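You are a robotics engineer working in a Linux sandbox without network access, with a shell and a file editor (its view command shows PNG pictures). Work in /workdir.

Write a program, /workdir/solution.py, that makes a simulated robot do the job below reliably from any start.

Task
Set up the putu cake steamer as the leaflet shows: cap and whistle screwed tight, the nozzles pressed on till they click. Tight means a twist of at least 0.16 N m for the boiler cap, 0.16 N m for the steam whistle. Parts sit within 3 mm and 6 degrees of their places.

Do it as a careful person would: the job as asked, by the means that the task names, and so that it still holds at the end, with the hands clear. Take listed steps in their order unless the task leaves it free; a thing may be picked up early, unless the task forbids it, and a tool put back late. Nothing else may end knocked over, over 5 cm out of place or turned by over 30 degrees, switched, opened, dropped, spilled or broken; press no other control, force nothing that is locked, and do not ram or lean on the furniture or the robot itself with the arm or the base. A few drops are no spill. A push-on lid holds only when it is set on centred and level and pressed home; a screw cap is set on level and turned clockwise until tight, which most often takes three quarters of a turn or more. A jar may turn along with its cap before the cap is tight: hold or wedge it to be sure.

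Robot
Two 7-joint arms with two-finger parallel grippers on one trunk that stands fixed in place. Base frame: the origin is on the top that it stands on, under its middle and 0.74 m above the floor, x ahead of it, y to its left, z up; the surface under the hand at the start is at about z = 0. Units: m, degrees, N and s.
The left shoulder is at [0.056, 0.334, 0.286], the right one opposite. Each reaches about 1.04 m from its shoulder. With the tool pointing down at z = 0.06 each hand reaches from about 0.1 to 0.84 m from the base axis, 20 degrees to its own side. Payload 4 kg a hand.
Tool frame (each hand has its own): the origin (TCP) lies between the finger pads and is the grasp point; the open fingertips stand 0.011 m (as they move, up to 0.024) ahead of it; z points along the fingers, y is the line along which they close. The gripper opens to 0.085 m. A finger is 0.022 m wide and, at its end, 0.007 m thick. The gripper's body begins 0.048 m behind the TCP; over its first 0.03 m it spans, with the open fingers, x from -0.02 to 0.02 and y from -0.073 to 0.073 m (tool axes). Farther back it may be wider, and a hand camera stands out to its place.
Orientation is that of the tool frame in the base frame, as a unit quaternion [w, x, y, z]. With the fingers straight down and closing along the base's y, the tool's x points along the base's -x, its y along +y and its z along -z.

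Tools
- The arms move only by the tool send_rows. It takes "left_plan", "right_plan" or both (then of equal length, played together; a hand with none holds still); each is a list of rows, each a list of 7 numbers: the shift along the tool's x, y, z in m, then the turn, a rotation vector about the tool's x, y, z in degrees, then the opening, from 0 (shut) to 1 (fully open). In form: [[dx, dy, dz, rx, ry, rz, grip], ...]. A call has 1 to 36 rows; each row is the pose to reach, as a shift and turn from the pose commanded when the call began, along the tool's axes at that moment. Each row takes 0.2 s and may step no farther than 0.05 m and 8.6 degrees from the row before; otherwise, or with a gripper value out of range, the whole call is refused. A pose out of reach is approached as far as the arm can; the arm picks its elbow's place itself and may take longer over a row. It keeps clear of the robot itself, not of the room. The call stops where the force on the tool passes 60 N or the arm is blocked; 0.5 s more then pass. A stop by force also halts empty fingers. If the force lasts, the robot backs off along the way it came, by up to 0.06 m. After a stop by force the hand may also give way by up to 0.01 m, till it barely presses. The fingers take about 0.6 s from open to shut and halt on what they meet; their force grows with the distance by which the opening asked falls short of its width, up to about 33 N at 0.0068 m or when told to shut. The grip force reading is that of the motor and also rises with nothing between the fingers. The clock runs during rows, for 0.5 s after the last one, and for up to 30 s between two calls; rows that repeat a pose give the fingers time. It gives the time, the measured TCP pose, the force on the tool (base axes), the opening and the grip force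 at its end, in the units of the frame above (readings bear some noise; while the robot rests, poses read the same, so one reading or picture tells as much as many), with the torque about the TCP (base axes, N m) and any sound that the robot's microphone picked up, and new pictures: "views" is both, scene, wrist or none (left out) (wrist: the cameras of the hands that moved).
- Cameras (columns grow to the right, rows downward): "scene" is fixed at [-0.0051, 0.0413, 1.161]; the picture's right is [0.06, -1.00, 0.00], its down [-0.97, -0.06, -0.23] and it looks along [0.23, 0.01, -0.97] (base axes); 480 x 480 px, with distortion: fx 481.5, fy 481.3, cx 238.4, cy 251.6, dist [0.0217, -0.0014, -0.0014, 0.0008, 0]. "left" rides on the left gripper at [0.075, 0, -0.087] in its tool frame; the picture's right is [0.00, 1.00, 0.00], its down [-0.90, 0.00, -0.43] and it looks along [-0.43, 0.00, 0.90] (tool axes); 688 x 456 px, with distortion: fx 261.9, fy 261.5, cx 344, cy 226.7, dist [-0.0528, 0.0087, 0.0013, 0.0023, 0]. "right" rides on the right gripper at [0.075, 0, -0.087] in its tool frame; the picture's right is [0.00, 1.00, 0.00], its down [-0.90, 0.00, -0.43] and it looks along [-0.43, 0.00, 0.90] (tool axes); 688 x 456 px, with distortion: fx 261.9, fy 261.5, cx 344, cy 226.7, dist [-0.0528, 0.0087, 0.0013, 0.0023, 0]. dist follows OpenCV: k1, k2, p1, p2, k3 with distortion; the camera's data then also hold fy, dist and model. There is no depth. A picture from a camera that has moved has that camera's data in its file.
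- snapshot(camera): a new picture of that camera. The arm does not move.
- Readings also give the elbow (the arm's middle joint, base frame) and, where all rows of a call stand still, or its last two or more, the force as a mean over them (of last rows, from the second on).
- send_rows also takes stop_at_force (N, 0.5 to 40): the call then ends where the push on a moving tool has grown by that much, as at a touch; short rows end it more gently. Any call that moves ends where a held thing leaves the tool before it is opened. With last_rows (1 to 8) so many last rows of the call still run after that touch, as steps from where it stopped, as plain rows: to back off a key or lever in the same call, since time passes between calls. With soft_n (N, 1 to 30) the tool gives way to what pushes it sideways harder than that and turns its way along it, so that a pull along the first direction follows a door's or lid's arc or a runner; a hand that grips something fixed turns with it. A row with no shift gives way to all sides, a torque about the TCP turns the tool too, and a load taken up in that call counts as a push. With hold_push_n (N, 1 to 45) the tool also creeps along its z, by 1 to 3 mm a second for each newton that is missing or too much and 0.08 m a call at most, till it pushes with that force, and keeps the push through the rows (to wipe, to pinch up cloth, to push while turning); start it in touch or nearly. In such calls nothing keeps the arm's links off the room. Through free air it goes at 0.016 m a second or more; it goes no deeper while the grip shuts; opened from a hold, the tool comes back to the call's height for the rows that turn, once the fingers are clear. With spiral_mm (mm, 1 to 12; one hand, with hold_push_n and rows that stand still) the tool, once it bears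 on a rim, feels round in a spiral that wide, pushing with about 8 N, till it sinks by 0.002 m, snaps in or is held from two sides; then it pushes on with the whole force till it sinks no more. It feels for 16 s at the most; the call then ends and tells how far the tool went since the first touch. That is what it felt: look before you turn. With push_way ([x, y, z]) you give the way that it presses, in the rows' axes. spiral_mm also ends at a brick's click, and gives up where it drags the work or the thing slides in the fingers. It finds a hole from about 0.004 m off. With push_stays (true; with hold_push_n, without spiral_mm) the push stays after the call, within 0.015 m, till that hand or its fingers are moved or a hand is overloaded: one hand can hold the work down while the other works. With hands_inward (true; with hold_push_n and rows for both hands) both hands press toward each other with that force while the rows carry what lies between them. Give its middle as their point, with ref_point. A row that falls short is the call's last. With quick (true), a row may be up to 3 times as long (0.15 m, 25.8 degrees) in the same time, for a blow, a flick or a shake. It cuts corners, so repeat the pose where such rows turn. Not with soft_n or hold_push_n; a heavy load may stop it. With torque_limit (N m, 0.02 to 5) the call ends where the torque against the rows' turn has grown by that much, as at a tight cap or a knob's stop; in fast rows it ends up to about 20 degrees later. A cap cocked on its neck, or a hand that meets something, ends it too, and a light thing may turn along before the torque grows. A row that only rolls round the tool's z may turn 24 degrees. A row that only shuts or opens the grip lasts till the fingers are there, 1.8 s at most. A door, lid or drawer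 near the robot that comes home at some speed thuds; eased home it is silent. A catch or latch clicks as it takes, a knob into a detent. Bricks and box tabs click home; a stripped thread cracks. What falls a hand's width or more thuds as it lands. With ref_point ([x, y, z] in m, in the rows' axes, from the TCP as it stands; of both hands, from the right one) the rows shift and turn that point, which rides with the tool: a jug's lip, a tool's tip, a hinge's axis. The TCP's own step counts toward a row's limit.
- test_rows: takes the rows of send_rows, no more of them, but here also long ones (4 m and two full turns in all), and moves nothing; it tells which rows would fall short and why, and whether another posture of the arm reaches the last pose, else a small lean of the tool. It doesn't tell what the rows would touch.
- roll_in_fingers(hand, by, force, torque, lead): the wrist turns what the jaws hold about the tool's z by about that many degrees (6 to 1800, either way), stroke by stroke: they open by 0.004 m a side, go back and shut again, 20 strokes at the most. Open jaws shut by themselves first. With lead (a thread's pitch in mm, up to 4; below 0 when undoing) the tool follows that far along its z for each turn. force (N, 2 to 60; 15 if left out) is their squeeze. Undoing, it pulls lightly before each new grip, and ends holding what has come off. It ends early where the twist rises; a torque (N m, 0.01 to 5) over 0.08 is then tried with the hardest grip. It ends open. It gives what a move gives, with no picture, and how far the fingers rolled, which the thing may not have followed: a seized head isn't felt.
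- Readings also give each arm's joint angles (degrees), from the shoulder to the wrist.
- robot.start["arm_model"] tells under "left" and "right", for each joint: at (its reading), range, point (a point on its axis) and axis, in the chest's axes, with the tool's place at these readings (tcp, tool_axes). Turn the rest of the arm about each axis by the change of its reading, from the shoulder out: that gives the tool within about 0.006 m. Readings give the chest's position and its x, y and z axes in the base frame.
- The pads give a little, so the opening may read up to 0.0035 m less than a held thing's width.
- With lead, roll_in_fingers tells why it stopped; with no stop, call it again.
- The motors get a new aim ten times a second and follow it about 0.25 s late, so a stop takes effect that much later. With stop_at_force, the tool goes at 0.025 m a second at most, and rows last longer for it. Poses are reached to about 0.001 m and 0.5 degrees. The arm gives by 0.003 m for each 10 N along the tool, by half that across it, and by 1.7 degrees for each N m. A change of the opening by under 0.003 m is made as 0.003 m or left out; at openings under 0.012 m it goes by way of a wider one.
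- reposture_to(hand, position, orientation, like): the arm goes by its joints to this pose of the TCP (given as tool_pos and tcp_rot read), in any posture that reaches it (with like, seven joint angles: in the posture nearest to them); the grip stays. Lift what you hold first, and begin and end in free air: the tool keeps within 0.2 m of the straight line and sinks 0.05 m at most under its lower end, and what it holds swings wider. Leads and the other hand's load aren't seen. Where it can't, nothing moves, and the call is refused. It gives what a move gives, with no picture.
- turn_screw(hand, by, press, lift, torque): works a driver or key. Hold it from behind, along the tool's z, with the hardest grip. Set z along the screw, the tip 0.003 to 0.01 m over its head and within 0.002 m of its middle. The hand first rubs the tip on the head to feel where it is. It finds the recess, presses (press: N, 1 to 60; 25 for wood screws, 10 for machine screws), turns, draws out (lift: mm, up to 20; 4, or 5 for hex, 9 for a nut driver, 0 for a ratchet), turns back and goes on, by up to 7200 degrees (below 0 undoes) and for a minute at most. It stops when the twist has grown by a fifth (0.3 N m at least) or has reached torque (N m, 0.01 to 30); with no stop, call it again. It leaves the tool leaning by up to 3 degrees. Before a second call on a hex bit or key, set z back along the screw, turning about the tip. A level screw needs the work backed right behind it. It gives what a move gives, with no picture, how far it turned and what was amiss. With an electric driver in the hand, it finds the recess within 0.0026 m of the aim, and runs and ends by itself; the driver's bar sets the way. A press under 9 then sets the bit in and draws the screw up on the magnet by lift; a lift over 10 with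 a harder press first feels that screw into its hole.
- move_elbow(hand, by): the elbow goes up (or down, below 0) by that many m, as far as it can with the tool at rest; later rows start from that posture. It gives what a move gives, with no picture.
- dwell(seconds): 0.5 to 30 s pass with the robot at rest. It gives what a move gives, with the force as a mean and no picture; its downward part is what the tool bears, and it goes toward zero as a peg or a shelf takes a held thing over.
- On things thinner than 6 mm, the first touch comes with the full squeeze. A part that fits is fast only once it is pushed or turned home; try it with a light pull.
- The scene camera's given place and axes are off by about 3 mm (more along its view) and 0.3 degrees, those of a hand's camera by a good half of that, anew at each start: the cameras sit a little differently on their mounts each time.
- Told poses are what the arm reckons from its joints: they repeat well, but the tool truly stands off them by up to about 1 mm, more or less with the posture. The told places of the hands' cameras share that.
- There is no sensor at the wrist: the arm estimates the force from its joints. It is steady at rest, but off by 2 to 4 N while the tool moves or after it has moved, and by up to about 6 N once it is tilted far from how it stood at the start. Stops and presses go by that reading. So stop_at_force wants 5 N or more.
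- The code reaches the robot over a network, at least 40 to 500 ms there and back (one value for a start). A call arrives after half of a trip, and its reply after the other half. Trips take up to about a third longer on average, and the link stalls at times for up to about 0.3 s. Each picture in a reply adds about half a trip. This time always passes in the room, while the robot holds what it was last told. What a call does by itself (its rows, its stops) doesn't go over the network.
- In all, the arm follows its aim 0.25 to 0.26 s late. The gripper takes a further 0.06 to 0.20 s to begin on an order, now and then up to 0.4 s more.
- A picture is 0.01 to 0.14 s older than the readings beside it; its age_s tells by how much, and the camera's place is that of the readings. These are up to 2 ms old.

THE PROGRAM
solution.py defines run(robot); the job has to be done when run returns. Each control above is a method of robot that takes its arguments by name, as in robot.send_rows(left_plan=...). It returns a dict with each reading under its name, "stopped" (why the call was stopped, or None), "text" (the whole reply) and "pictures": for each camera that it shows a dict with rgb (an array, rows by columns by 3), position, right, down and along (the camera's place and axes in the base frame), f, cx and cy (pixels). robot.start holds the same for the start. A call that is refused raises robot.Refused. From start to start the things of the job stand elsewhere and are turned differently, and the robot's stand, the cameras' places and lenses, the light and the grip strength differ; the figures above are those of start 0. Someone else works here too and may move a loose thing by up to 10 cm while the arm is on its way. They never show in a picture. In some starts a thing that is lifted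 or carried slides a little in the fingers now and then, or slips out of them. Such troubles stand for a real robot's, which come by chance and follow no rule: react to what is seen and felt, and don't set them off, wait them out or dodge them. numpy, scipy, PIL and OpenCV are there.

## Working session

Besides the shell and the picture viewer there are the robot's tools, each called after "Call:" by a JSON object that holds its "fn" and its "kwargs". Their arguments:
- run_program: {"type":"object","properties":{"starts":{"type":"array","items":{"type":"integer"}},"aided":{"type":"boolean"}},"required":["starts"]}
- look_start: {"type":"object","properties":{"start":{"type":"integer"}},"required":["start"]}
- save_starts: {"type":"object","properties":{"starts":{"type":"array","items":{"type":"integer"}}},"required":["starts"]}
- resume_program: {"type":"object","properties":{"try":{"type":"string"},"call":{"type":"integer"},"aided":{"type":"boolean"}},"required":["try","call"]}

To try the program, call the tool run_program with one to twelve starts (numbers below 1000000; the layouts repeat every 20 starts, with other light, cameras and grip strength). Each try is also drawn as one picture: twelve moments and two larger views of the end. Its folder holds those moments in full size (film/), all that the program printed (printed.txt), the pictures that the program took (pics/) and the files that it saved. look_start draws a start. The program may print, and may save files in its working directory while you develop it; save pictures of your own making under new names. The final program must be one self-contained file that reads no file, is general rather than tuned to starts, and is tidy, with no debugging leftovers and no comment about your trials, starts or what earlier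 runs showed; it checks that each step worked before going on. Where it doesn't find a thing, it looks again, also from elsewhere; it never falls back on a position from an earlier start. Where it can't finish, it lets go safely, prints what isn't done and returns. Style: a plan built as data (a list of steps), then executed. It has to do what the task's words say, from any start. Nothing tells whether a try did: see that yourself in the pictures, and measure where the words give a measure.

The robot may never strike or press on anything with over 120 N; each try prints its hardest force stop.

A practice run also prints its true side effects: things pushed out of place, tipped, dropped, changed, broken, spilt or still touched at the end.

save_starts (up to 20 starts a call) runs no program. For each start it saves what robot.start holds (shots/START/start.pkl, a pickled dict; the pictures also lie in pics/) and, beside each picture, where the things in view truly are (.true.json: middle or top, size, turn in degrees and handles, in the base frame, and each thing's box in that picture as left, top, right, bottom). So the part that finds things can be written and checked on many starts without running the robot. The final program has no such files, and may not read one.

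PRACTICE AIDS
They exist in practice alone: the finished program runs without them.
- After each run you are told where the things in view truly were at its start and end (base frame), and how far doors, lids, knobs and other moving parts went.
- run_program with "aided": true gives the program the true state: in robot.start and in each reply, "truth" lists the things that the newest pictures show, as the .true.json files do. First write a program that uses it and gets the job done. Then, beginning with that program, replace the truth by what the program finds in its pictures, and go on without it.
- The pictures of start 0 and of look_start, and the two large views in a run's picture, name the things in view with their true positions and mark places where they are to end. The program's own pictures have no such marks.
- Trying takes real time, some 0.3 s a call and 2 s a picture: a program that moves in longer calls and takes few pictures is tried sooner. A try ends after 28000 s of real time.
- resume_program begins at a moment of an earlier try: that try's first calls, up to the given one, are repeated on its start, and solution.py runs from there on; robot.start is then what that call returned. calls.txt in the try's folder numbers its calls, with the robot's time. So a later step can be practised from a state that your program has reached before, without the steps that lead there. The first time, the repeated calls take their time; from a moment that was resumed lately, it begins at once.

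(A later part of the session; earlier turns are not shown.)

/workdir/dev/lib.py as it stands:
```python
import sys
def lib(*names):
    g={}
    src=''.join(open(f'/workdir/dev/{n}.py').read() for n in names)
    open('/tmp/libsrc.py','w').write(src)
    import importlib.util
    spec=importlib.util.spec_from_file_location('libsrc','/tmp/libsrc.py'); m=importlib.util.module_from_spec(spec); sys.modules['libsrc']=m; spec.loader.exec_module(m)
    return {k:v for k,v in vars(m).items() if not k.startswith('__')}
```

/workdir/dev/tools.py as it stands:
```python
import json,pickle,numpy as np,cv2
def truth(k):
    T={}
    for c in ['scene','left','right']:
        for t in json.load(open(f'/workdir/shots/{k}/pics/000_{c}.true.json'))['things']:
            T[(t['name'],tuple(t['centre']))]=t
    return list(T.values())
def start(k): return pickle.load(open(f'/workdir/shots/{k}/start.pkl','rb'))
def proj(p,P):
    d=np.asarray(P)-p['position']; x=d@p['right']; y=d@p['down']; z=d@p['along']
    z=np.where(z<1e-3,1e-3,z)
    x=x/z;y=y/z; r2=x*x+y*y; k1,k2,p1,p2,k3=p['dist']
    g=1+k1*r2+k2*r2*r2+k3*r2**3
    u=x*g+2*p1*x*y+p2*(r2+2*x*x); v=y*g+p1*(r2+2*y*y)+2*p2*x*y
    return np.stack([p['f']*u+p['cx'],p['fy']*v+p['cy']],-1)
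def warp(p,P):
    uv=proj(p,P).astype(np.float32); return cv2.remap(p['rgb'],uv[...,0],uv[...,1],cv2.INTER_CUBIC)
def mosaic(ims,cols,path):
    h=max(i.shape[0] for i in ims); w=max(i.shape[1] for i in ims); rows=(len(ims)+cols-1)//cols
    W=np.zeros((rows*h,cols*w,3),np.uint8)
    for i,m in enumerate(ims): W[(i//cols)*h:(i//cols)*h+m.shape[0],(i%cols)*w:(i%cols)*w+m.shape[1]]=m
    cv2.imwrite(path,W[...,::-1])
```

```bash
cd /workdir/dev; cat m5_room.py
```

```text
# ---------------------------------------------------------------- what is known of the room

LEVEL = np.eye(3)
NOWHERE = np.zeros(3)
CAMERA_POST = Box((-0.3, -0.075, 0), (0.065, 0.075, 0.14)), Box((-0.4, -0.05, 0), (0.04, 0.05, 1.2))


def wall_body(normal, offset):
    return Box((offset, -2, 0), (offset + 1, 2, 2)), NOWHERE, turn_between([1.0, 0, 0], normal)


class Room:
    """Everything that an arm must keep clear of, as bodies: (shape, origin, frame)."""

    def __init__(self):
        self.boiler = None              # its origin and frame, once it is found
        self.trays = []                 # origin and frame of each
        self.loose = []                 # parts that lie about
        self.stacks = {socket: [] for socket in SOCKETS}    # the fitted parts: (kind, height)
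        # Until they are seen, the walls and the leaflet are taken to stand right beside the work.
        self.walls = {"left": wall_body([0, 1.0, 0], 0.47), "back": wall_body([1.0, 0, 0], 0.66)}
        self.leaflet = LEAFLET_BOARD, np.array([0.42, 0.3, 0]), LEAFLET_SLOPE

    def on_boiler(self, x, y, z):
        return self.boiler[0] + self.boiler[1] @ [x, y, z]

    def fittings(self, socket, boiler=None):
        """The bodies at one socket of the boiler, from the lowest up."""
        origin, frame = boiler or self.boiler
        solid, place = SOCKETS[socket]
        layers = [(solid, BOILER_TOP)] + [(kind.solid, height) for kind, height in self.stacks[socket]]
        return [(shape, origin + frame @ [*place, height], frame) for shape, height in layers]

    def top(self, *sockets):
        """The height of the tallest body at these sockets, or at any."""
        return max(origin[2] + shape.height
                   for socket in sockets or SOCKETS for shape, origin, _ in self.fittings(socket))

    def bodies(self, without=()):
        bodies = [self.leaflet, *self.walls.values()] + [(box, NOWHERE, LEVEL) for box in CAMERA_POST]
        bodies += [(wall, *tray) for tray in self.trays for wall in TRAY_WALLS]
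        bodies += [thing.body for thing in self.loose if thing not in without]
        if self.boiler is None:
            return bodies + [(Box((0, -0.35, 0), (0.6, 0.35, 0.2)), NOWHERE, LEVEL)]
        bodies += [(box, *self.boiler) for box in BOILER_BOXES]
        return bodies + [body for socket in SOCKETS if socket not in without for body in self.fittings(socket)]

    def distance(self, points, without=()):
        """How far the points are from the nearest body; the table itself is left out."""
        return body_distance(points, self.bodies(without))

    def has_space(self, thing):
        """Whether the thing could be there without being inside something else."""
        others = [body for body in self.bodies() if body[0] not in TRAY_WALLS]
        return body_distance(thing.middle + UP * 0.003, others) > min(thing.kind.solid.radius, 0.012) / 2

    def floor(self, point):
        """The height of what a part at this point would rest on."""
        if self.boiler and (np.abs((point - self.boiler[0]) @ self.boiler[1]) < BOILER_BOXES[0].half)[:2].all():
            return BOILER_TOP
        on_tray = any((np.abs((point - origin) @ frame)[:2] < TRAY_HALF).all() for origin, frame in self.trays)
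        return TRAY_FLOOR if on_tray else 0.0

    def catching_tray(self, thing):
        """The tray whose rim runs through the thing's foot, or None."""
        for origin, frame in self.trays:
            foot = (thing.origin + thing.axis * 0.005 - origin) @ frame
            from_rim = abs(outside(*np.abs(foot[:2]) - TRAY_HALF + 0.02) - 0.017)
            if from_rim < thing.kind.solid.radius_at(0.005) - 0.002 and thing.lowest < 0.016:
                return origin, frame
        return None

    def hider(self, without=(), extra=()):
        """A test of which points the room's bodies hide from a view."""
        bodies = self.bodies(without) + list(extra)
        return lambda view, points: hidden_by(bodies, view, points)


def body_distance(points, bodies):
    return np.min([shape.distance((points - origin) @ frame) for shape, origin, frame in bodies], 0)


def hidden_by(bodies, view, points):
    if not bodies:
        return np.zeros(len(points), bool)
    shares = np.linspace(0.15, 0.9, 26)[:, None] ** 2
    return (body_distance(points[:, None] + (view.eye - points)[:, None] * shares, bodies) < -0.0005).any(1)


# ---------------------------------------------------------------- finding things in pictures

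MAP_STEP, MAP_MIDDLE = 0.002, np.array([0.34, 0.04, 0.0])
MAP = (MAP_MIDDLE + grid(MAP_STEP, 0.44, 0.72, 0)).reshape(441, 721, 3)
MAP_TURNS = 8
BOILER_SUPPORT, LIKENESS, FAINT_LIKENESS = 0.3, 0.33, 0.24
FLOORS = (0.002, BOILER_TOP)        # the table or a tray, and the boiler's top
ANY_FLOOR, ANY_TILT = FLOORS + (0.018, BOILER_TOP + 0.022), tuple(np.arange(0, 181, 22.5))


def hue_and_depth(colours):
    """The hue (0 is yellow, 90 red) and how far from grey each colour is, whatever its brightness."""
    red, green, blue = np.moveaxis(np.log(colours + 4), -1, 0)
    return np.degrees(np.arctan2(red - green, green - blue)), np.hypot(red - green, green - blue)


def edge_maps(view, height, near=None):
    """Over a level plane: the evidence of edges in each direction, and where the view shows the plane."""
    points = MAP + UP * height
    seen = np.linalg.norm((points - view.eye)[..., :2], axis=2) < (view.eye[2] - height) * np.tan(np.radians(52))
    if near is not None:
        seen &= np.linalg.norm((points - near)[..., :2], axis=2) < 0.065
    seen[seen] = view.sees(points[seen])
    pixels = view.project(points[seen])
    along_x, along_y = (view.project(points[seen] + step) - pixels for step in 1e-4 * LEVEL[:2])
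    maps = np.zeros((MAP_TURNS + 1, *seen.shape), np.float32)
    for i, a in enumerate(np.arange(MAP_TURNS) * np.pi / MAP_TURNS):
        along = unit(along_x * np.cos(a) + along_y * np.sin(a))
        maps[i][seen] = view.evidence(pixels, along[:, ::-1] * [-1, 1])
    maps[-1] = seen
    return maps


def match(maps, points, tangents, least_seen):
    """For each place on the map: the mean evidence along a flat pattern of edges laid there."""
    offsets = np.round(points[:, :2] / MAP_STEP).astype(int)
    turns = np.round(np.arctan2(tangents[:, 1], tangents[:, 0]) / np.pi * MAP_TURNS).astype(int) % MAP_TURNS
    x, y, width, height = cv2.boundingRect((maps[-1] > 0).astype(np.uint8))
    pad = np.abs(offsets).max()
    padded = np.pad(maps[:, y:y + height, x:x + width], ((0, 0), (pad, pad), (pad, pad)))
    evidence, seen = np.zeros((2, height, width), np.float32)
    for (i, j), k in zip(offsets + pad, turns):
        evidence += padded[k, i:i + height, j:j + width]
        seen += padded[-1, i:i + height, j:j + width]
    scores = np.zeros(maps.shape[1:], np.float32)
    scores[y:y + height, x:x + width] = evidence / np.maximum(seen, least_seen * len(points))
    return scores


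def best_matches(maps, pattern, headings, least_seen, count, apart):
    """The places and headings at which the pattern fits the map best, with their scores."""
    points, tangents = pattern
    scores = np.array([match(maps, points @ turn(UP, a).T, tangents @ turn(UP, a).T, least_seen) for a in headings])
    best = scores.max(0)
    peaks = np.argwhere((best == ndimage.maximum_filter(best, int(apart / MAP_STEP))) & (best > 0.1))
    peaks = peaks[np.argsort(-best[tuple(peaks.T)])[:count]]
    return [(MAP[i, j], headings[scores[:, i, j].argmax()], best[i, j]) for i, j in peaks]


def fit_pose(views, bodies, origin, frame, spread, **options):
    """Fits the level shift, the rise and the turn of an upright rig; bodies(origin, frame) lists its shapes."""
    def pose(values):
        return origin + values[:3], turn(UP, values[3]) @ frame

    fit = fit_edges(views, lambda values, _: bodies(*pose(values)), spread, **options)
    return pose(fit.values), fit


def fit_thing(views, thing, spread, hidden=None, reaches=(2.5, 2, 1.5)):
    fit = fit_edges(views, lambda values, _: [thing.nudged(values).body], spread, reaches=reaches, hidden=hidden)
    return thing.nudged(fit.values), fit


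def face_ring(view, thing, radius, count):
    """The points and tangents of a circle on that end of the thing which is turned to the view."""
    (first, second), a = square_to(thing.axis), np.arange(count)[:, None] * 2 * np.pi / count
    centre = thing.origin + thing.axis * thing.kind.solid.height * (thing.axis @ (view.eye - thing.middle) > 0)
    return centre + radius * (first * np.cos(a) + second * np.sin(a)), second * np.cos(a) - first * np.sin(a)


def shades(view, points):
    return np.log(view.colours(points).mean(-1) + 4)


def sieve_holes(view, disc):
    """How clearly the disc's face shows the twelve holes that only its top has; they are sure from 1 on."""
    shifts = grid(0.001, 0.001, 0.001) @ np.array(square_to(disc.axis))
    round_face = shades(view, face_ring(view, disc, 0.0092, 72)[0] + shifts[:, None])
    return np.abs(np.fft.rfft(round_face)[:, 12]).max() / 36 / 0.05


def appearance(view, thing, hidden):
    """From 0 to 1: how much the thing's place looks like its kind, and how much of it the view shows.

    That goes by colour. Bare steel mirrors any colour, so a disc is known by its holes instead.
    """
    points = thing.skin(view.eye)
    shown = view.sees(points) & ~hidden(view, points)
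    if not shown.any():
        return 0.0, 0.0
    if hues := thing.kind.hues:
        hue, depth = hue_and_depth(view.colours(points[shown]))
        right = (depth - 0.1) / 0.22 * (hue > hues[0]) * (hue < hues[1])
    else:
        face, bore = (shades(view, face_ring(view, thing, radius, 12)[0]) for radius in (0.0064, 0.0012))
        right = max((np.percentile(face, 25) - bore.min() - 0.15) / 0.35, sieve_holes(view, thing) - 1)
    return float(np.clip(right, 0, 1).mean()), float(shown.mean())


def right_way_round(view, thing, hidden):
    """The cap or disc, turned over if a near view shows the other one of its faces; any other part as it is."""
    towards = view.eye - thing.middle
    if thing.kind not in (CAP, DISC) or np.linalg.norm(towards) > 0.3 or abs(unit(towards) @ thing.axis) < 0.65:
        return thing
    points, tangents = face_ring(view, thing, 0.016 if thing.kind is CAP else 0.011, 48)
    if not (view.sees(points) & ~hidden(view, points)).all():
        return thing
    if thing.kind is CAP:
        shows_top = view.evidence(view.project(points), view.normals(points, tangents)).mean() < 0.4
    else:
        shows_top = sieve_holes(view, thing) > 0.6
    return thing if shows_top == (towards @ thing.axis > 0) else thing.turned_over()


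def has_slid(before, after, held):
    """Whether a held part's edges lie elsewhere in one view of the hand's camera than in an earlier one."""
    thing, reach = held.carried(before.tcp, before.tool), 14
    mask = np.zeros(before.open.shape, np.uint8)
    for pixel in before.project(np.vstack([thing.outline(before.eye), thing.skin(before.eye)])):
        cv2.circle(mask, np.round(pixel).astype(int).tolist(), 4, 1, -1)
    x, y, width, height = cv2.boundingRect(mask)
    pattern = (before.grain() * mask[..., None])[y:y + height, x:x + width]
    around = np.pad(after.grain(), ((reach, reach), (reach, reach), (0, 0)))
    scores = cv2.matchTemplate(around[y:y + height + 2 * reach, x:x + width + 2 * reach], pattern, cv2.TM_CCORR)
    unmoved = scores[reach - 3:reach + 4, reach - 3:reach + 4].max()
    return unmoved < max(0.25 * (pattern ** 2).sum(), scores.max())


def glimpses(view, room, kind, tilt, floor, near):
    """Places where the view seems to show a part of this kind at rest with this tilt: (score, thing)."""
    solid, origin, frame = resting(kind, UP * floor, tilt).body
    points, tangents = solid.edges((UP * 100 - origin) @ frame)
    points, tangents = origin + points @ frame.T, tangents @ frame.T
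    flat = np.abs(tangents[:, 2]) < 0.7
    if tilt % 180 == 0:
        flat &= points[:, 2] > np.median(points[:, 2]) - 0.004
    maps = edge_maps(view, np.median(points[flat, 2]), near)
    headings = np.arange(0, 360, 12) if tilt % 180 else [0]
    hidden = room.hider()
    for place, heading, score in best_matches(maps, (points[flat], tangents[flat]), headings, 0.8, 40, 0.012):
        under = room.floor(place)
        thing = resting(kind, place + UP * (floor if floor > under + 0.01 else under), tilt, heading)
        if score > 0.3 and -0.01 < floor - under < 0.05 and room.has_space(thing):
            alike, shown = appearance(view, thing, hidden)
            if alike > 0.35 and shown > 0.5:
                yield score * alike, thing


def guess_parts(views, room, kind, tilts, floors=FLOORS[:1], near=None):
    """The likeliest glimpses of parts of one kind that the room doesn't hold yet, for each tilt and floor."""
    guesses = []
    for tilt, floor in product(tilts, floors):
        seen, kept = [glimpse for view in views for glimpse in glimpses(view, room, kind, tilt, floor, near)], []
        for _, thing in sorted(seen, key=lambda glimpse: -glimpse[0]):
            if all(np.linalg.norm(thing.origin - other.origin) > 0.008 for other in kept):
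                kept.append(thing)
        guesses += kept[:12 if len(tilts) * len(floors) < 7 else 3]
    return guesses


def shows(view, thing, hidden):
    return angle_between(view.eye - thing.middle, UP) < 52 and appearance(view, thing, hidden)[1] > 0.5


def examine(views, thing, hidden, spread=(0.002, 0.002, 0.001, 1.5, 1.5, 4), search=0.005, expected=False):
    """Fits the thing in the views that show it well; gives it back with its likeness, from 0 to 1.

    Where the thing is expected to be there, its colour counts for less, as shade changes it.
    """
    views = [view for view in views if shows(view, thing, hidden)]
    if not views:
        return thing, 0.0
    guesses = []
    for heading in (0,) if thing.stands else (-6, 0, 6):
        turned = thing.nudged(np.r_[NOWHERE, UP * heading])
        shift, score = best_shift(views, lambda _: [turned.body], grid(0.001, search, search, 0), hidden)
        guesses.append((score, turned.nudged(np.r_[shift, NOWHERE])))
    thing, fit = fit_thing(views, max(guesses, key=lambda guess: guess[0])[1], spread, hidden)
    alike = np.mean([appearance(view, thing, hidden)[0] for view in views])
    return thing, fit.support * (0.75 + 0.25 * alike if expected else alike)


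def real_parts(views, room, guesses, least=LIKENESS):
    """Those of the guesses that the views bear out, the likeliest first."""
    hidden, parts = room.hider(), []
    for thing, likeness in sorted((examine(views, guess, hidden) for guess in guesses), key=lambda found: -found[1]):
        if likeness > least and not any(thing.overlaps(other) for other in parts):
            parts.append(thing)
    return parts


def settled(view, room, thing, hidden):
    """The thing, fitted again as at rest on its floor, unless the view shows that it leans on something."""
    tilt = min(thing.kind.rests + thing.kind.perches, key=lambda rest: abs(rest - thing.tilt))
    floor, heading = room.floor(thing.middle), np.degrees(np.arctan2(thing.axis[1], thing.axis[0]))
    if abs(thing.lowest - floor) > 0.006 or abs(thing.tilt - tilt) > 10 or room.catching_tray(thing):
        return thing
    flat = resting(thing.kind, [*thing.middle[:2], floor], tilt, heading)
    flat, flat_fit = fit_thing([view], flat, (0.002, 0.002, 0.00003, 0.05, 0.05, 3), hidden)
    _, free_fit = fit_thing([view], thing, (0.001, 0.001, 0.001, 1, 1, 1), hidden)
    return flat if flat_fit.support > 0.8 * free_fit.support else thing


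def boiler_marks(room, origin, frame):
    """The topmost body at each socket of a boiler that stands so."""
    return [room.fittings(socket, (origin, frame))[-1] for socket in SOCKETS]


def fit_boiler(views, room, origin, frame, hidden=None):
    """The boiler's pose near the given one, by what stands on its top, and how well that fits."""
    shift, _ = best_shift(views, lambda _: boiler_marks(room, origin, frame), grid(0.001, 0.006, 0.006, 0), hidden)
    return fit_pose(views, lambda o, f: boiler_marks(room, o, f), (origin + shift) * [1, 1, 0], frame,
                    [0.002, 0.002, 0.0002, 0.8], hidden=hidden)


def find_boiler(views, room):
    """The boiler's origin and frame, or None."""
    maps = sum(edge_maps(view, BOILER_RIM.points[0, 2]) for view in views)
    pattern, best, best_pose = (BOILER_RIM.points, BOILER_RIM.tangents), BOILER_SUPPORT, None
    for place, heading, _ in best_matches(maps, pattern, np.arange(0, 180, 3), 0.7, 5, 0.03):
        (origin, frame), _ = fit_pose(views, lambda o, f: [(BOILER_RIM, o, f)], place, turn(UP, heading),
                                      [0.004, 0.004, 0.0005, 2])
        for way_round in (0, 180):
            pose, fit = fit_boiler(views, room, origin, turn(UP, way_round) @ frame)
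            whole = sum(len(shape.edges(UP)[0]) for shape, _, _ in boiler_marks(room, *pose))
            score = fit.support * min(1.0, fit.count / (0.8 * whole))
            if score > best:
                best, best_pose = score, pose
    return best_pose


def find_trays(views, room):
    maps = sum(edge_maps(view, TRAY_RIM.points[0, 2]) for view in views)
    matches = best_matches(maps, (TRAY_RIM.points, TRAY_RIM.tangents), np.arange(-24, 25, 2), 1.0, 2, 0.4)
    return [fit_pose(views, lambda o, f: [(TRAY_RIM, o, f)], place, turn(UP, heading), [0.003, 0.003, 0.0003, 1],
                     hidden=room.hider())[0] for place, heading, score in matches if score > 0.55]


def find_leaflet(views):
    """The body of the leaflet that leans at the back of the table, or None."""
    origins, found = np.array([0.5, 0.25, 0]) + grid(0.004, 0.12, 0.36, 0), []
    for heading in range(-8, 9, 2):
        frame = turn(UP, heading) @ LEAFLET_SLOPE
        points, tangents = LEAFLET_RIM.points @ frame.T, LEAFLET_RIM.tangents @ frame.T
        total, seen = np.zeros((2, len(origins)))
        for view in views:
            pixels = view.project(points + origins[:, None])
            shown = view.sample(view.open, pixels)
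            total += (view.evidence(pixels, view.normals(points + origins.mean(0), tangents)) * shown).sum(1)
            seen += shown.sum(1)
        scores = total / (seen + 20)
        found.append((scores.max(), origins[scores.argmax()], frame))
    score, origin, frame = max(found, key=lambda f: f[0])
    return (LEAFLET_BOARD, origin, frame) if score > 0.5 else None


def find_wall(views, normal, stretch):
    """The body of the green wall at which the table ends in this direction, or None."""
    offsets = np.arange(0.4, 0.9, 0.002)
    points = offsets[:, None, None] * normal + np.linspace(*stretch, 30)[:, None] * normal[[1, 0, 2]]
    green, seen = np.zeros((2, len(offsets)))
    for view in views:
        shown = view.sees(points)
        hue, depth = hue_and_depth(view.colours(points))
        green += (shown & (hue < -12) & (hue > -60) & (depth > 0.8)).sum(1)
        seen += shown.sum(1)
    share = green / np.maximum(seen, 1)
    step = np.convolve(share, np.r_[np.ones(10), -np.ones(10)] / 10, "valid")
    return wall_body(normal, offsets[step.argmax() + 10] - 0.003) if step.max() > 0.4 else None
```

```bash
cd /workdir/dev; cat dbg.py; cat rv.py
```

```text
# ======== debugging wrapper
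import pickle as _pk, time as _tm, traceback as _tb
_run = run
_log = open('log.txt', 'w', buffering=1)
_st = {'t': 0.0, 'n': 0, 'calls': 0, 'truth': None}
def L(*a):
    print(f"{_st['t']:6.1f} #{_st['calls']}", *[np.round(x, 4).tolist() if isinstance(x, (np.ndarray, np.floating, float)) else x for x in a], file=_log)
_print = print
class _Spy:
    def __init__(s, r): s.r = r; s.start = r.start; s.Refused = r.Refused
    def __getattr__(s, name):
        f = getattr(s.r, name)
        def g(**kw):
            try: rep = f(**kw)
            except s.r.Refused as e:
                L('REFUSED', name, str(e)[:200]); raise
            _st['t'] = rep.get('time', _st['t']); _st['calls'] += 1
            if rep.get('truth'): _st['truth'] = rep['truth']
            if name != 'snapshot':
                h = kw.get('hand') or ('left' if 'left_plan' in kw else 'right')
                o = {k: v for k, v in kw.items() if k in ('stop_at_force', 'hold_push_n', 'spiral_mm', 'by')}
                ex = {k: v for k, v in rep.items() if not k.startswith(('left', 'right', 'chest', 'truth', 'text', 'pict', 'time', 'arm_')) and v}
                L('   ', name[:4], h[0], o or '', rep[h + '_tool_pos'], 'F', rep[h + '_wrist_force'], 'g', rep[h + '_finger_gap'], 'q', [round(v) for v in rep[h + '_joint angles']], str(ex).replace('stopped in row ', '').replace('; the commanded pose is now the measured one', '').replace('the force on the tool changed by as much as was asked', 'touch')[:300] if ex else '')
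            else:
                _st['n'] += 1; _st['pic'] = rep['pictures'][kw['camera']]
            return rep
        return g
def _wrap(owner, name, show):
    f = getattr(owner, name) if isinstance(owner, type) else owner[name]
    def g(*a, **k):
        t0 = _tm.process_time()
        try: r = f(*a, **k)
        except StepFailed as e:
            L('FAIL', name, e); raise
        show(r, a, _tm.process_time() - t0)
        return r
    setattr(owner, name, g) if isinstance(owner, type) else owner.__setitem__(name, g)
def _th(t): return f"{t.kind.name} o={np.round(t.origin * 1000, 1).tolist()} a={np.round(t.axis, 3).tolist()}"
def _true(name, near):
    T = [t for t in _st['truth'] or [] if name.split()[0 if 'tube' in name else -1] in t['name'] and (name != 'boiler' or 'cap' not in t['name'])]
    if not T: return ''
    t = min(T, key=lambda t: np.linalg.norm(np.array(t['centre'])[:2] - near[:2]))
    return f"TRUE err={np.round((near - t['centre']) * 1000, 1).tolist()} tilt={t['tilt']} yaw={t['yaw']}"
def _way(r, a, dt):
    if len(a) == 4 and a[3] == [] and a[3] is not _st.get('fg') and _st.get('fg') is not None and len(a[1]) == 1: return
    if r is None: L('no way', round(dt, 1)); return
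    L('way', r.hand.name, 'cost', round(float(r.cost), 1), 'yaw', round(yaw_of(r.frame)), 'lean', round(float(np.degrees(np.arctan2(r.frame[2, 0], -r.frame[2, 2])))), r.position, 'shelf' if r.to_shelf else '', _th(r.thing) if r.thing else '', _true(r.thing.kind.name, r.thing.middle) if r.thing else '', f'cpu {dt:.1f}')
for _n in ('way_to_take', 'way_to_put', 'way_to_turn', 'way_to_pin', 'way_to_draw'): _wrap(globals(), _n, _way)
def _look(r, a, dt):
    h = a[0]; rm = h.room
    ser = lambda t: (t.kind.name, t.origin, t.axis)
    _pk.dump({'pic': _st['pic'], 'gap': h.gap, 'mount': h.mount, 'hand': h.name, 'truth': _st['truth'], 'held': h.held and ser(h.held), 'boiler': rm.boiler, 'trays': rm.trays,
              'loose': [ser(t) for t in rm.loose], 'stacks': {s: [(k.name, z) for k, z in v] for s, v in rm.stacks.items()}, 'leaflet': rm.leaflet[1:], 'walls': {k: w[0].middle[0] - 0.5 for k, w in rm.walls.items()}}, open(f"v{_st['n']:03d}.pkl", 'wb'))
    L('look', _st['n'], h.name)
_wrap(Hand, 'look', _look)
_wrap(Job, '__init__', lambda r, a, dt: _st.update(fg=a[0].failed_grips, job=a[0]))
_wrap(Job, 'survey', lambda r, a, dt: L('survey', f'cpu {dt:.1f}', len(a[0].room.loose), 'things', [np.round(h.mount * [1000, 1000, 1000, 1, 1, 1], 2).tolist() for h in a[0].hands]))
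_wrap(Job, 'take', lambda r, a, dt: L('took', a[0].holder and _th(a[0].holder.held)))
_wrap(Job, 'aim', lambda r, a, dt: L('aim offset', a[0].socket_offset * 1000, 'UNSURE' if a[1].unsure else '', _true(a[1].held.kind.name, a[1].held.carried(a[1].position, a[1].frame).middle)))
_wrap(Job, 'check', lambda r, a, dt: L('check ok', (r.middle - a[0].expected(a[2], a[3]).middle) * 1000, round(r.tilt, 1), _true(r.kind.name, r.middle)))
_wrap(Job, 'carry_out', lambda r, a, dt: L('DONE', a[1]))
for _n in ('put', 'tighten', 'seek'): _wrap(Job, _n, lambda r, a, dt: None)
_wrap(Job, 'find', lambda r, a, dt: L('FIND', a[1].name, r and (_th(a[0].room.loose[-1]), round(a[0].room.loose[-1].tilt), _true(a[1].name, a[0].room.loose[-1].middle)), f'cpu {dt:.0f}'))
_wrap(Job, 'confirm', lambda r, a, dt: L('confirm', r, len(a[2]), 'refuted', [np.round(t.middle, 3).tolist() for t in a[3]]))
_wrap(Job, 'draw', lambda r, a, dt: L('DRAW', a[1].shift))
_wrap(Job, 'look_over', lambda r, a, dt: L('looked over'))
_wrap(globals(), 'fit_boiler', lambda r, a, dt: len(a[0]) < 3 and L('boiler', r[0][0] * 1000, round(yaw_of(r[0][1]), 2), 'sup', round(r[1].support, 2), r[1].count, _true('boiler', r[0][0] + UP * 0.068)))
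_ex = examine
def examine(*a, **k):
    r = _ex(*a, **k)
    if k.get('expected'): L('  examine', a[1].kind.name, np.round(r[0].middle[:2], 3), round(float(r[1]), 2), _true(r[0].kind.name, r[0].middle))
    return r
def run(robot):
    try: _run(_Spy(robot))
    except Exception:
        L(_tb.format_exc()); _print('CRASH', _tb.format_exc()[-300:])
"""Rebuild the state of a run at a saved view."""
from lib import lib
globals().update(lib('final'))
import pickle,numpy as np,cv2,glob,time
from tools import *
np.set_printoptions(precision=3,suppress=True,linewidth=200)
KN={k.name:k for k in (CAP,WHISTLE,NOZZLE,DISC,GREEN_TUBE,YELLOW_TUBE)}
def rd(run): return glob.glob(f'/workdir/runs/{run:03d}_start*')[0] if isinstance(run,int) else glob.glob(f'/workdir/runs/{run}*')[0]
def lv(run,n): return pickle.load(open(f'{rd(run)}/v{n:03d}.pkl','rb'))
def th(t): return Thing(KN[t[0]],t[1],t[2])
def room_of(d,room=None):
    room=room or Room(); room.boiler=d['boiler']; room.trays=d['trays']; room.loose=[th(t) for t in d['loose']]
    room.stacks={s:[(KN[k],z) for k,z in v] for s,v in d['stacks'].items()}; room.leaflet=(LEAFLET_BOARD,*d['leaflet'])
    room.walls={'left':wall_body(LEVEL[1],d['walls']['left']),'back':wall_body(LEVEL[0],d['walls']['back'])}
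    return room
def view_of(d,mount=None): return View(d['pic'],d['gap'],d['mount'] if mount is None else mount)
class R:
    def __init__(s,k): s.start=start(k%20)
def job_of(d,k=0):
    job=Job(R(k)); room_of(d,job.room)
    for h in job.hands: set_q(h,np.degrees(REST_POSTURE))
    return job
def set_q(h,q):
    h.posture=np.radians(q); h.position,h.frame=(a[0] for a in h.arm.forward(h.posture[None])[:2])
def draw(v,bodies,centre,half=45,scale=5,hidden=None):
    c=v.project(np.array(centre)); M=np.array([[scale,0,(half-c[0])*scale],[0,scale,(half-c[1])*scale]])
    im=cv2.warpAffine(v.rgb,M,(2*half*scale,)*2,flags=cv2.INTER_CUBIC); im=np.clip(im,0,255).astype(np.uint8)
    for sh,o,f in bodies:
        p,t=visible_edges(v,sh,o,f,hidden)
        if len(p):
            for q in v.project(o+p@f.T): cv2.circle(im,tuple(np.round((q-c+half)*scale).astype(int).tolist()),1,(255,0,255),-1)
    return im
```

```bash
cd /workdir/runs/024_start5; cat printed.txt | cut -c1-200 | uniq -c | head -40; grep -n -E "DONE|FAIL|FIND|DRAW|REFUSED|confirm" log.txt | cut -c1-220 | head -50
```

```text
      3 the steam nozzle slipped out of the fingers; looking for it
     21 no hand can take the steam nozzle; trying again
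      1 Giving up: the steam nozzle on the stub 4 keeps failing.
      1 Not done: steam nozzle on the stub 4; sieve disc on the stub 1; sieve disc on the stub 2; sieve disc on the stub 3; sieve disc on the stub 4; green tube on the stub 1; green tube on the stub 3; yellow
78: 202.8 #54 DONE boiler cap on the neck
191: 426.3 #114 DONE steam whistle on the stud
223: 464.0 #132 DONE steam nozzle on the stub 1
237: 483.4 #141 FAIL take the steam nozzle slipped out of the fingers
247: 495.5 #150 confirm True 12 refuted []
248: 495.5 #150 FIND steam nozzle ('steam nozzle o=[334.6, 351.8, 2.8] a=[0.01, 0.011, 1.0]', 1, 'TRUE err=[-0.2, 1.0, -1.2] tilt=0 yaw=-144.0') cpu 6
278: 533.8 #167 DONE steam nozzle on the stub 2
312: 576.1 #188 DONE steam nozzle on the stub 3
347: 771.2 #218 FAIL take the steam nozzle slipped out of the fingers
360: 795.2 #230 confirm True 6 refuted []
361: 795.2 #230 FIND steam nozzle ('steam nozzle o=[226.0, 250.1, 17.0] a=[0.005, 0.016, 1.0]', 1, 'TRUE err=[1.1, 0.4, 4.0] tilt=9 yaw=-93.0') cpu 8
378: 831.0 #241 FAIL put the steam nozzle slipped out of the fingers
389: 849.6 #251 confirm True 10 refuted []
390: 849.6 #251 FIND steam nozzle ('steam nozzle o=[151.7, 211.5, 5.8] a=[0.338, -0.144, 0.93]', 22, 'TRUE err=[-1.3, 0.9, -9.5] tilt=22 yaw=-95.0') cpu 9
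393: 849.6 #251 FAIL take no hand can take the steam nozzle
396: 849.6 #251 FAIL take no hand can take the steam nozzle
399: 849.6 #251 FAIL take no hand can take the steam nozzle
402: 849.6 #251 FAIL take no hand can take the steam nozzle
405: 849.6 #251 FAIL take no hand can take the steam nozzle
408: 849.6 #251 FAIL take no hand can take the steam nozzle
411: 849.6 #251 FAIL take no hand can take the steam nozzle
414: 849.6 #251 FAIL take no hand can take the steam nozzle
417: 849.6 #251 FAIL take no hand can take the steam nozzle
420: 849.6 #251 FAIL take no hand can take the steam nozzle
423: 849.6 #251 FAIL take no hand can take the steam nozzle
426: 849.6 #251 FAIL take no hand can take the steam nozzle
429: 849.6 #251 FAIL take no hand can take the steam nozzle
432: 849.6 #251 FAIL take no hand can take the steam nozzle
435: 849.6 #251 FAIL take no hand can take the steam nozzle
438: 849.6 #251 FAIL take no hand can take the steam nozzle
441: 849.6 #251 FAIL take no hand can take the steam nozzle
444: 849.6 #251 FAIL take no hand can take the steam nozzle
447: 849.6 #251 FAIL take no hand can take the steam nozzle
450: 849.6 #251 FAIL take no hand can take the steam nozzle
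453: 849.6 #251 FAIL take no hand can take the steam nozzle
454: 849.6 #251 FAIL carry_out the steam nozzle on the stub 4 keeps failing
```

View /workdir/runs/024_start5/film.png

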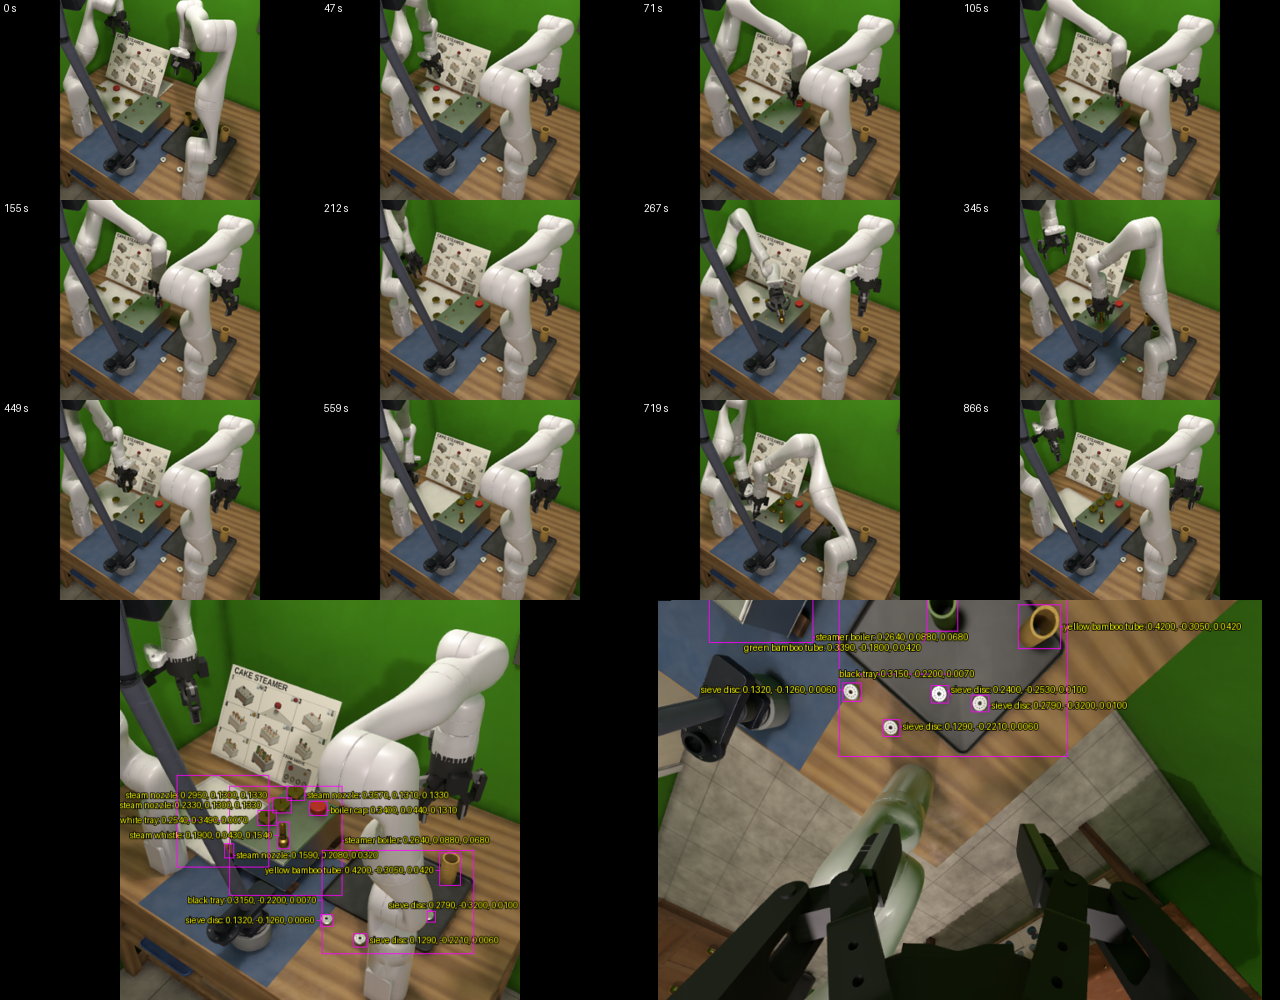

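```bash
cd /workdir/runs/024_start5; sed -n 313,392p log.txt | cut -c1-330
```

```text
 576.1 #188 way left cost 8.1 yaw -120 lean -20 [0.2891, 0.3656, 0.0305]    cpu 3.8
 582.1 #189     send l  [0.2323, 0.1304, 0.2339] F [-0.7, -0.7, -0.6] g 0.0 q [41, 9, 0, 114, -6, 71, -24] 
 584.9 #190     repo l  [0.2888, 0.3663, 0.1252] F [-0.8, 0.4, 0.5] g 0.0 q [0, 21, 32, 129, -26, 54, -9] 
 590.0 #191     send l {'stop_at_force': 8} [0.2897, 0.3653, 0.0298] F [1.2, -0.5, 1.9] g 0.0 q [-8, 37, 22, 133, -41, 37, 7] {'stopped': "21 (left hand): touch; the commanded pose now lies on the row's line, as far along as the tool got", '21 (left hand)': "touch; the commanded pose now lies on the row's line, as far along as t
 590.0 #191 way right cost 5.4 yaw -60 lean 12 [0.2258, 0.2521, 0.0368]  steam nozzle o=[226.4, 250.3, 3.8] a=[0.016, 0.014, 1.0] TRUE err=[-0.3, 0.5, -1.2] tilt=0 yaw=-92.0 cpu 0.3
 591.7 #192     send r  [0.2163, -0.3289, 0.3877] F [1.8, -1.4, 0.1] g 0.0646 q [2, -22, 1, 108, 0, 94, 60] 
 594.4 #193     repo r  [0.3851, -0.0856, 0.3147] F [0.6, -2.0, 0.4] g 0.0646 q [29, 12, -12, 92, 5, 73, 51] 
 597.0 #194     repo r  [0.2253, 0.2522, 0.1317] F [0.6, -1.3, 1.4] g 0.0646 q [57, 46, -23, 76, 9, 53, 42] 
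 597.0 #195 look 40 right
 597.0 #195   examine steam nozzle [0.226, 0.249] 0.62 TRUE err=[-0.6, -1.1, -1.7] tilt=0 yaw=-92.0
 597.0 #195 way right cost 5.3 yaw -60 lean 12 [0.2255, 0.2504, 0.0363]  steam nozzle o=[226.0, 248.7, 3.3] a=[0.022, 0.01, 1.0] TRUE err=[-0.6, -1.1, -1.7] tilt=0 yaw=-92.0 cpu 0.3
 599.2 #196     send r  [0.2254, 0.2507, 0.131] F [1.4, -0.8, 1.1] g 0.0646 q [57, 46, -23, 76, 9, 52, 42] 
 604.2 #197     send r {'stop_at_force': 8} [0.2253, 0.2506, 0.0365] F [1.1, -0.3, 1.5] g 0.0646 q [58, 53, -21, 80, 11, 41, 42] 
 606.1 #198     send r  [0.2254, 0.2507, 0.0369] F [2.8, 0.4, 3.6] g 0.0464 q [58, 53, -21, 81, 11, 40, 42] 
 606.1 #199 look 41 right
 608.1 #200     send l {'hold_push_n': 40} [0.2894, 0.3652, 0.0295] F [-1.6, 0.3, 40.1] g 0.0 q [-9, 37, 22, 134, -41, 37, 7] 
 609.5 #201     send r {'hold_push_n': 17} [0.2255, 0.2497, 0.0368] F [4.7, 7.5, -16.9] g 0.0464 q [58, 53, -21, 81, 12, 40, 42] 
 630.4 #202     dwel r  [0.2251, 0.2495, 0.038] F [4.5, 6.6, -14.9] g 0.0464 q [58, 53, -21, 81, 11, 41, 42] 
 631.8 #203     send r {'hold_push_n': 17} [0.2251, 0.2495, 0.0381] F [4.4, 6.5, -16.3] g 0.0464 q [58, 53, -21, 80, 11, 41, 42] 
 652.6 #204     dwel r  [0.2253, 0.2494, 0.039] F [4.4, 6.0, -15.1] g 0.0464 q [58, 53, -21, 80, 11, 41, 42] 
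 654.0 #205     send r {'hold_push_n': 17} [0.2253, 0.2494, 0.0391] F [4.6, 7.3, -17.7] g 0.0464 q [58, 53, -21, 80, 11, 41, 42] 
 674.9 #206     dwel r  [0.225, 0.2492, 0.0404] F [4.3, 6.3, -15.8] g 0.0464 q [58, 53, -21, 80, 11, 41, 42] 
 676.3 #207     send r {'hold_push_n': 17} [0.225, 0.2491, 0.0405] F [4.6, 7.1, -17.8] g 0.0464 q [58, 53, -21, 80, 11, 41, 42] 
 697.1 #208     dwel r  [0.2248, 0.2492, 0.0416] F [4.6, 6.1, -15.8] g 0.0464 q [58, 53, -21, 80, 11, 41, 42] 
 698.5 #209     send r {'hold_push_n': 17} [0.2249, 0.2487, 0.0417] F [4.9, 7.8, -17.8] g 0.0464 q [58, 53, -21, 81, 11, 41, 42] 
 719.4 #210     dwel r  [0.2249, 0.2487, 0.0431] F [4.6, 6.6, -15.8] g 0.0464 q [58, 53, -21, 81, 11, 41, 42] 
 720.8 #211     send r {'hold_push_n': 17} [0.2249, 0.2488, 0.0432] F [4.5, 6.1, -17.3] g 0.0464 q [58, 53, -21, 80, 11, 42, 42] 
 741.7 #212     dwel r  [0.2248, 0.2474, 0.0458] F [1.1, -2.6, -17.9] g 0.0464 q [58, 52, -21, 81, 11, 42, 42] 
 743.2 #213     send r {'hold_push_n': 17} [0.2249, 0.2482, 0.0468] F [0.3, -3.9, -18.1] g 0.0464 q [58, 52, -21, 81, 11, 41, 42] 
 764.0 #214     dwel r  [0.2179, 0.2529, 0.0616] F [-6.1, -3.8, 4.6] g 0.0272 q [58, 52, -22, 79, 10, 44, 42] 
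 765.8 #215     send r {'hold_push_n': 17} [0.2249, 0.2554, 0.0765] F [1.4, -1.2, 1.2] g 0.0 q [58, 50, -22, 79, 11, 45, 42] {'stopped': '3 (right hand): the held thing left the tool', '3 (right hand)': 'the held thing left the tool'}
 768.1 #216     dwel r  [0.2253, 0.255, 0.0762] F [1.5, -1.2, 0.9] g 0.0 q [58, 50, -22, 79, 11, 45, 42] 
 770.0 #217     send l  [0.2894, 0.3661, 0.1121] F [0.0, -0.5, -1.5] g 0.0 q [-1, 23, 30, 130, -27, 52, -8] 
 771.2 #218     send l  [0.2895, 0.3653, 0.1263] F [0.3, -0.6, -1.8] g 0.0 q [0, 21, 31, 129, -25, 54, -11] 
 771.2 #218 FAIL take the steam nozzle slipped out of the fingers
 772.8 #219     send r  [0.225, 0.2549, 0.0758] F [1.6, -1.2, 0.8] g 0.0653 q [58, 50, -22, 79, 11, 45, 42] 
 774.8 #220     send r  [0.2252, 0.2544, 0.1757] F [0.4, -1.2, -0.8] g 0.0653 q [57, 43, -24, 72, 9, 58, 42] 
 776.5 #221     send l  [0.2894, 0.3654, 0.126] F [0.6, -1.7, -2.0] g 0.0851 q [0, 21, 31, 129, -25, 54, -10] 
 779.1 #222     repo r  [0.3803, -0.0894, 0.334] F [1.1, -0.4, -0.6] g 0.0653 q [27, 11, -14, 90, 5, 76, 42] 
 781.6 #223     repo r  [0.2155, -0.3285, 0.3884] F [0.6, -0.7, -0.8] g 0.0653 q [1, -22, 0, 108, 0, 94, 42] 
 785.4 #224     repo l  [0.1963, 0.2378, 0.2337] F [-1.5, 0.8, -1.6] g 0.0851 q [45, -19, -1, 136, 8, 60, -64] 
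 785.4 #225 look 42 left
 788.1 #226     repo l  [0.1957, 0.234, 0.2335] F [-1.4, -0.1, -0.4] g 0.0851 q [45, -19, -2, 136, 7, 59, -65] 
 788.1 #227 look 43 left
 791.0 #228     repo l  [0.1956, 0.2339, 0.3337] F [-2.2, 0.0, -1.3] g 0.0851 q [44, -24, -2, 119, 6, 81, -62] 
 795.2 #229     repo l  [0.1757, 0.2477, 0.2738] F [-0.6, -1.3, 0.3] g 0.0851 q [16, -18, -20, 127, 0, 75, -126] 
 795.2 #230 look 44 left
 795.2 #230 confirm True 6 refuted []
 795.2 #230 FIND steam nozzle ('steam nozzle o=[226.0, 250.1, 17.0] a=[0.005, 0.016, 1.0]', 1, 'TRUE err=[1.1, 0.4, 4.0] tilt=9 yaw=-93.0') cpu 8
 795.2 #230 way left cost 3.2 yaw -150 lean -28 [0.2271, 0.251, 0.0506]  steam nozzle o=[226.0, 250.1, 17.0] a=[0.005, 0.016, 1.0] TRUE err=[1.1, 0.4, 4.0] tilt=9 yaw=-93.0 cpu 0.6
 804.4 #231     send l  [0.1758, 0.2477, 0.2738] F [-0.5, -1.2, 0.3] g 0.0653 q [16, -18, -20, 127, 0, 75, -126] 
 810.9 #232     repo l  [0.2272, 0.2507, 0.1457] F [-0.4, -0.8, 2.6] g 0.0653 q [4, 18, 3, 131, -17, 58, -18] 
 810.9 #233 look 45 left
 810.9 #233   examine steam nozzle [0.229, 0.252] 0.41 TRUE err=[4.0, 1.7, 4.1] tilt=9 yaw=-93.0
 810.9 #233 way left cost 1.9 yaw -150 lean -28 [0.23, 0.2524, 0.0507]  steam nozzle o=[228.5, 251.4, 17.1] a=[0.025, 0.018, 1.0] TRUE err=[4.0, 1.7, 4.1] tilt=9 yaw=-93.0 cpu 0.5
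 813.2 #234     send l  [0.2297, 0.2526, 0.1456] F [-0.8, -3.9, 1.8] g 0.0653 q [4, 18, 3, 130, -17, 58, -18] 
 818.3 #235     send l {'stop_at_force': 8} [0.2299, 0.2522, 0.051] F [1.4, -1.0, 1.6] g 0.0653 q [1, 34, 0, 135, -23, 38, -9] 
 820.3 #236     send l  [0.2302, 0.2523, 0.0512] F [1.4, -1.5, 0.2] g 0.0464 q [1, 34, 0, 135, -23, 38, -9] 
 820.3 #237 look 46 left
 823.8 #238     send l  [0.2301, 0.2526, 0.1457] F [1.5, -1.5, -1.9] g 0.0461 q [4, 18, 3, 130, -17, 58, -18] 
 823.8 #238 took steam nozzle o=[14.4, -0.0, 30.9] a=[-0.446, -0.0, -0.895]
 823.8 #238 way left cost 1.3 yaw -165 lean -26 [0.1727, 0.1312, 0.149]    cpu 0.0
 826.1 #239     repo l  [0.2296, 0.252, 0.2459] F [2.0, -0.3, -2.3] g 0.0464 q [4, 6, 4, 121, -14, 79, -24] 
 828.6 #240     repo l  [0.1574, 0.1284, 0.2374] F [0.1, -2.7, 1.5] g 0.0 q [30, 5, -6, 122, -21, 71, -41] {'stopped': 'stopped (left hand): the held thing left the tool', 'stopped (left hand)': 'the held thing left the tool'}
 831.0 #241     dwel r  [0.2161, -0.3283, 0.3884] F [0.7, -0.7, -0.7] g 0.0653 q [1, -22, 0, 108, 0, 94, 42] {'heard': 'thud'}
 831.0 #241 FAIL put the steam nozzle slipped out of the fingers
 832.6 #242     send l  [0.1575, 0.1284, 0.2373] F [0.2, -2.7, 1.5] g 0.0646 q [30, 5, -6, 122, -21, 71, -41] 
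 833.9 #243     send l  [0.157, 0.1283, 0.2575] F [0.0, -2.3, -0.4] g 0.0646 q [30, 3, -6, 120, -21, 75, -42] 
 835.4 #244     send l  [0.1569, 0.1283, 0.2575] F [0.1, -2.4, -0.3] g 0.0848 q [30, 3, -6, 120, -21, 75, -42] 
 838.3 #245     repo l  [0.1325, 0.1588, 0.2335] F [-2.1, 0.6, -0.5] g 0.0848 q [73, -17, -3, 135, 6, 56, -49] 
 838.3 #246 look 47 left
 844.2 #247     repo l  [0.1335, 0.1821, 0.2333] F [-2.0, -0.1, 0.3] g 0.0848 q [52, -14, -18, 133, 4, 62, -102] 
 844.2 #248 look 48 left
 847.3 #249     repo l  [0.3076, 0.0565, 0.2828] F [-2.1, -0.8, 0.6] g 0.0848 q [47, 10, -1, 100, 0, 70, -126] 
 849.6 #250     repo l  [0.108, 0.2115, 0.2733] F [-0.1, -1.3, 0.2] g 0.0848 q [40, -19, -21, 127, -3, 78, -149] 
 849.6 #251 look 49 left
 849.6 #251 confirm True 10 refuted []
 849.6 #251 FIND steam nozzle ('steam nozzle o=[151.7, 211.5, 5.8] a=[0.338, -0.144, 0.93]', 22, 'TRUE err=[-1.3, 0.9, -9.5] tilt=22 yaw=-95.0') cpu 9
 849.6 #251 no way 0.3
 849.6 #251 no way 0.0
```

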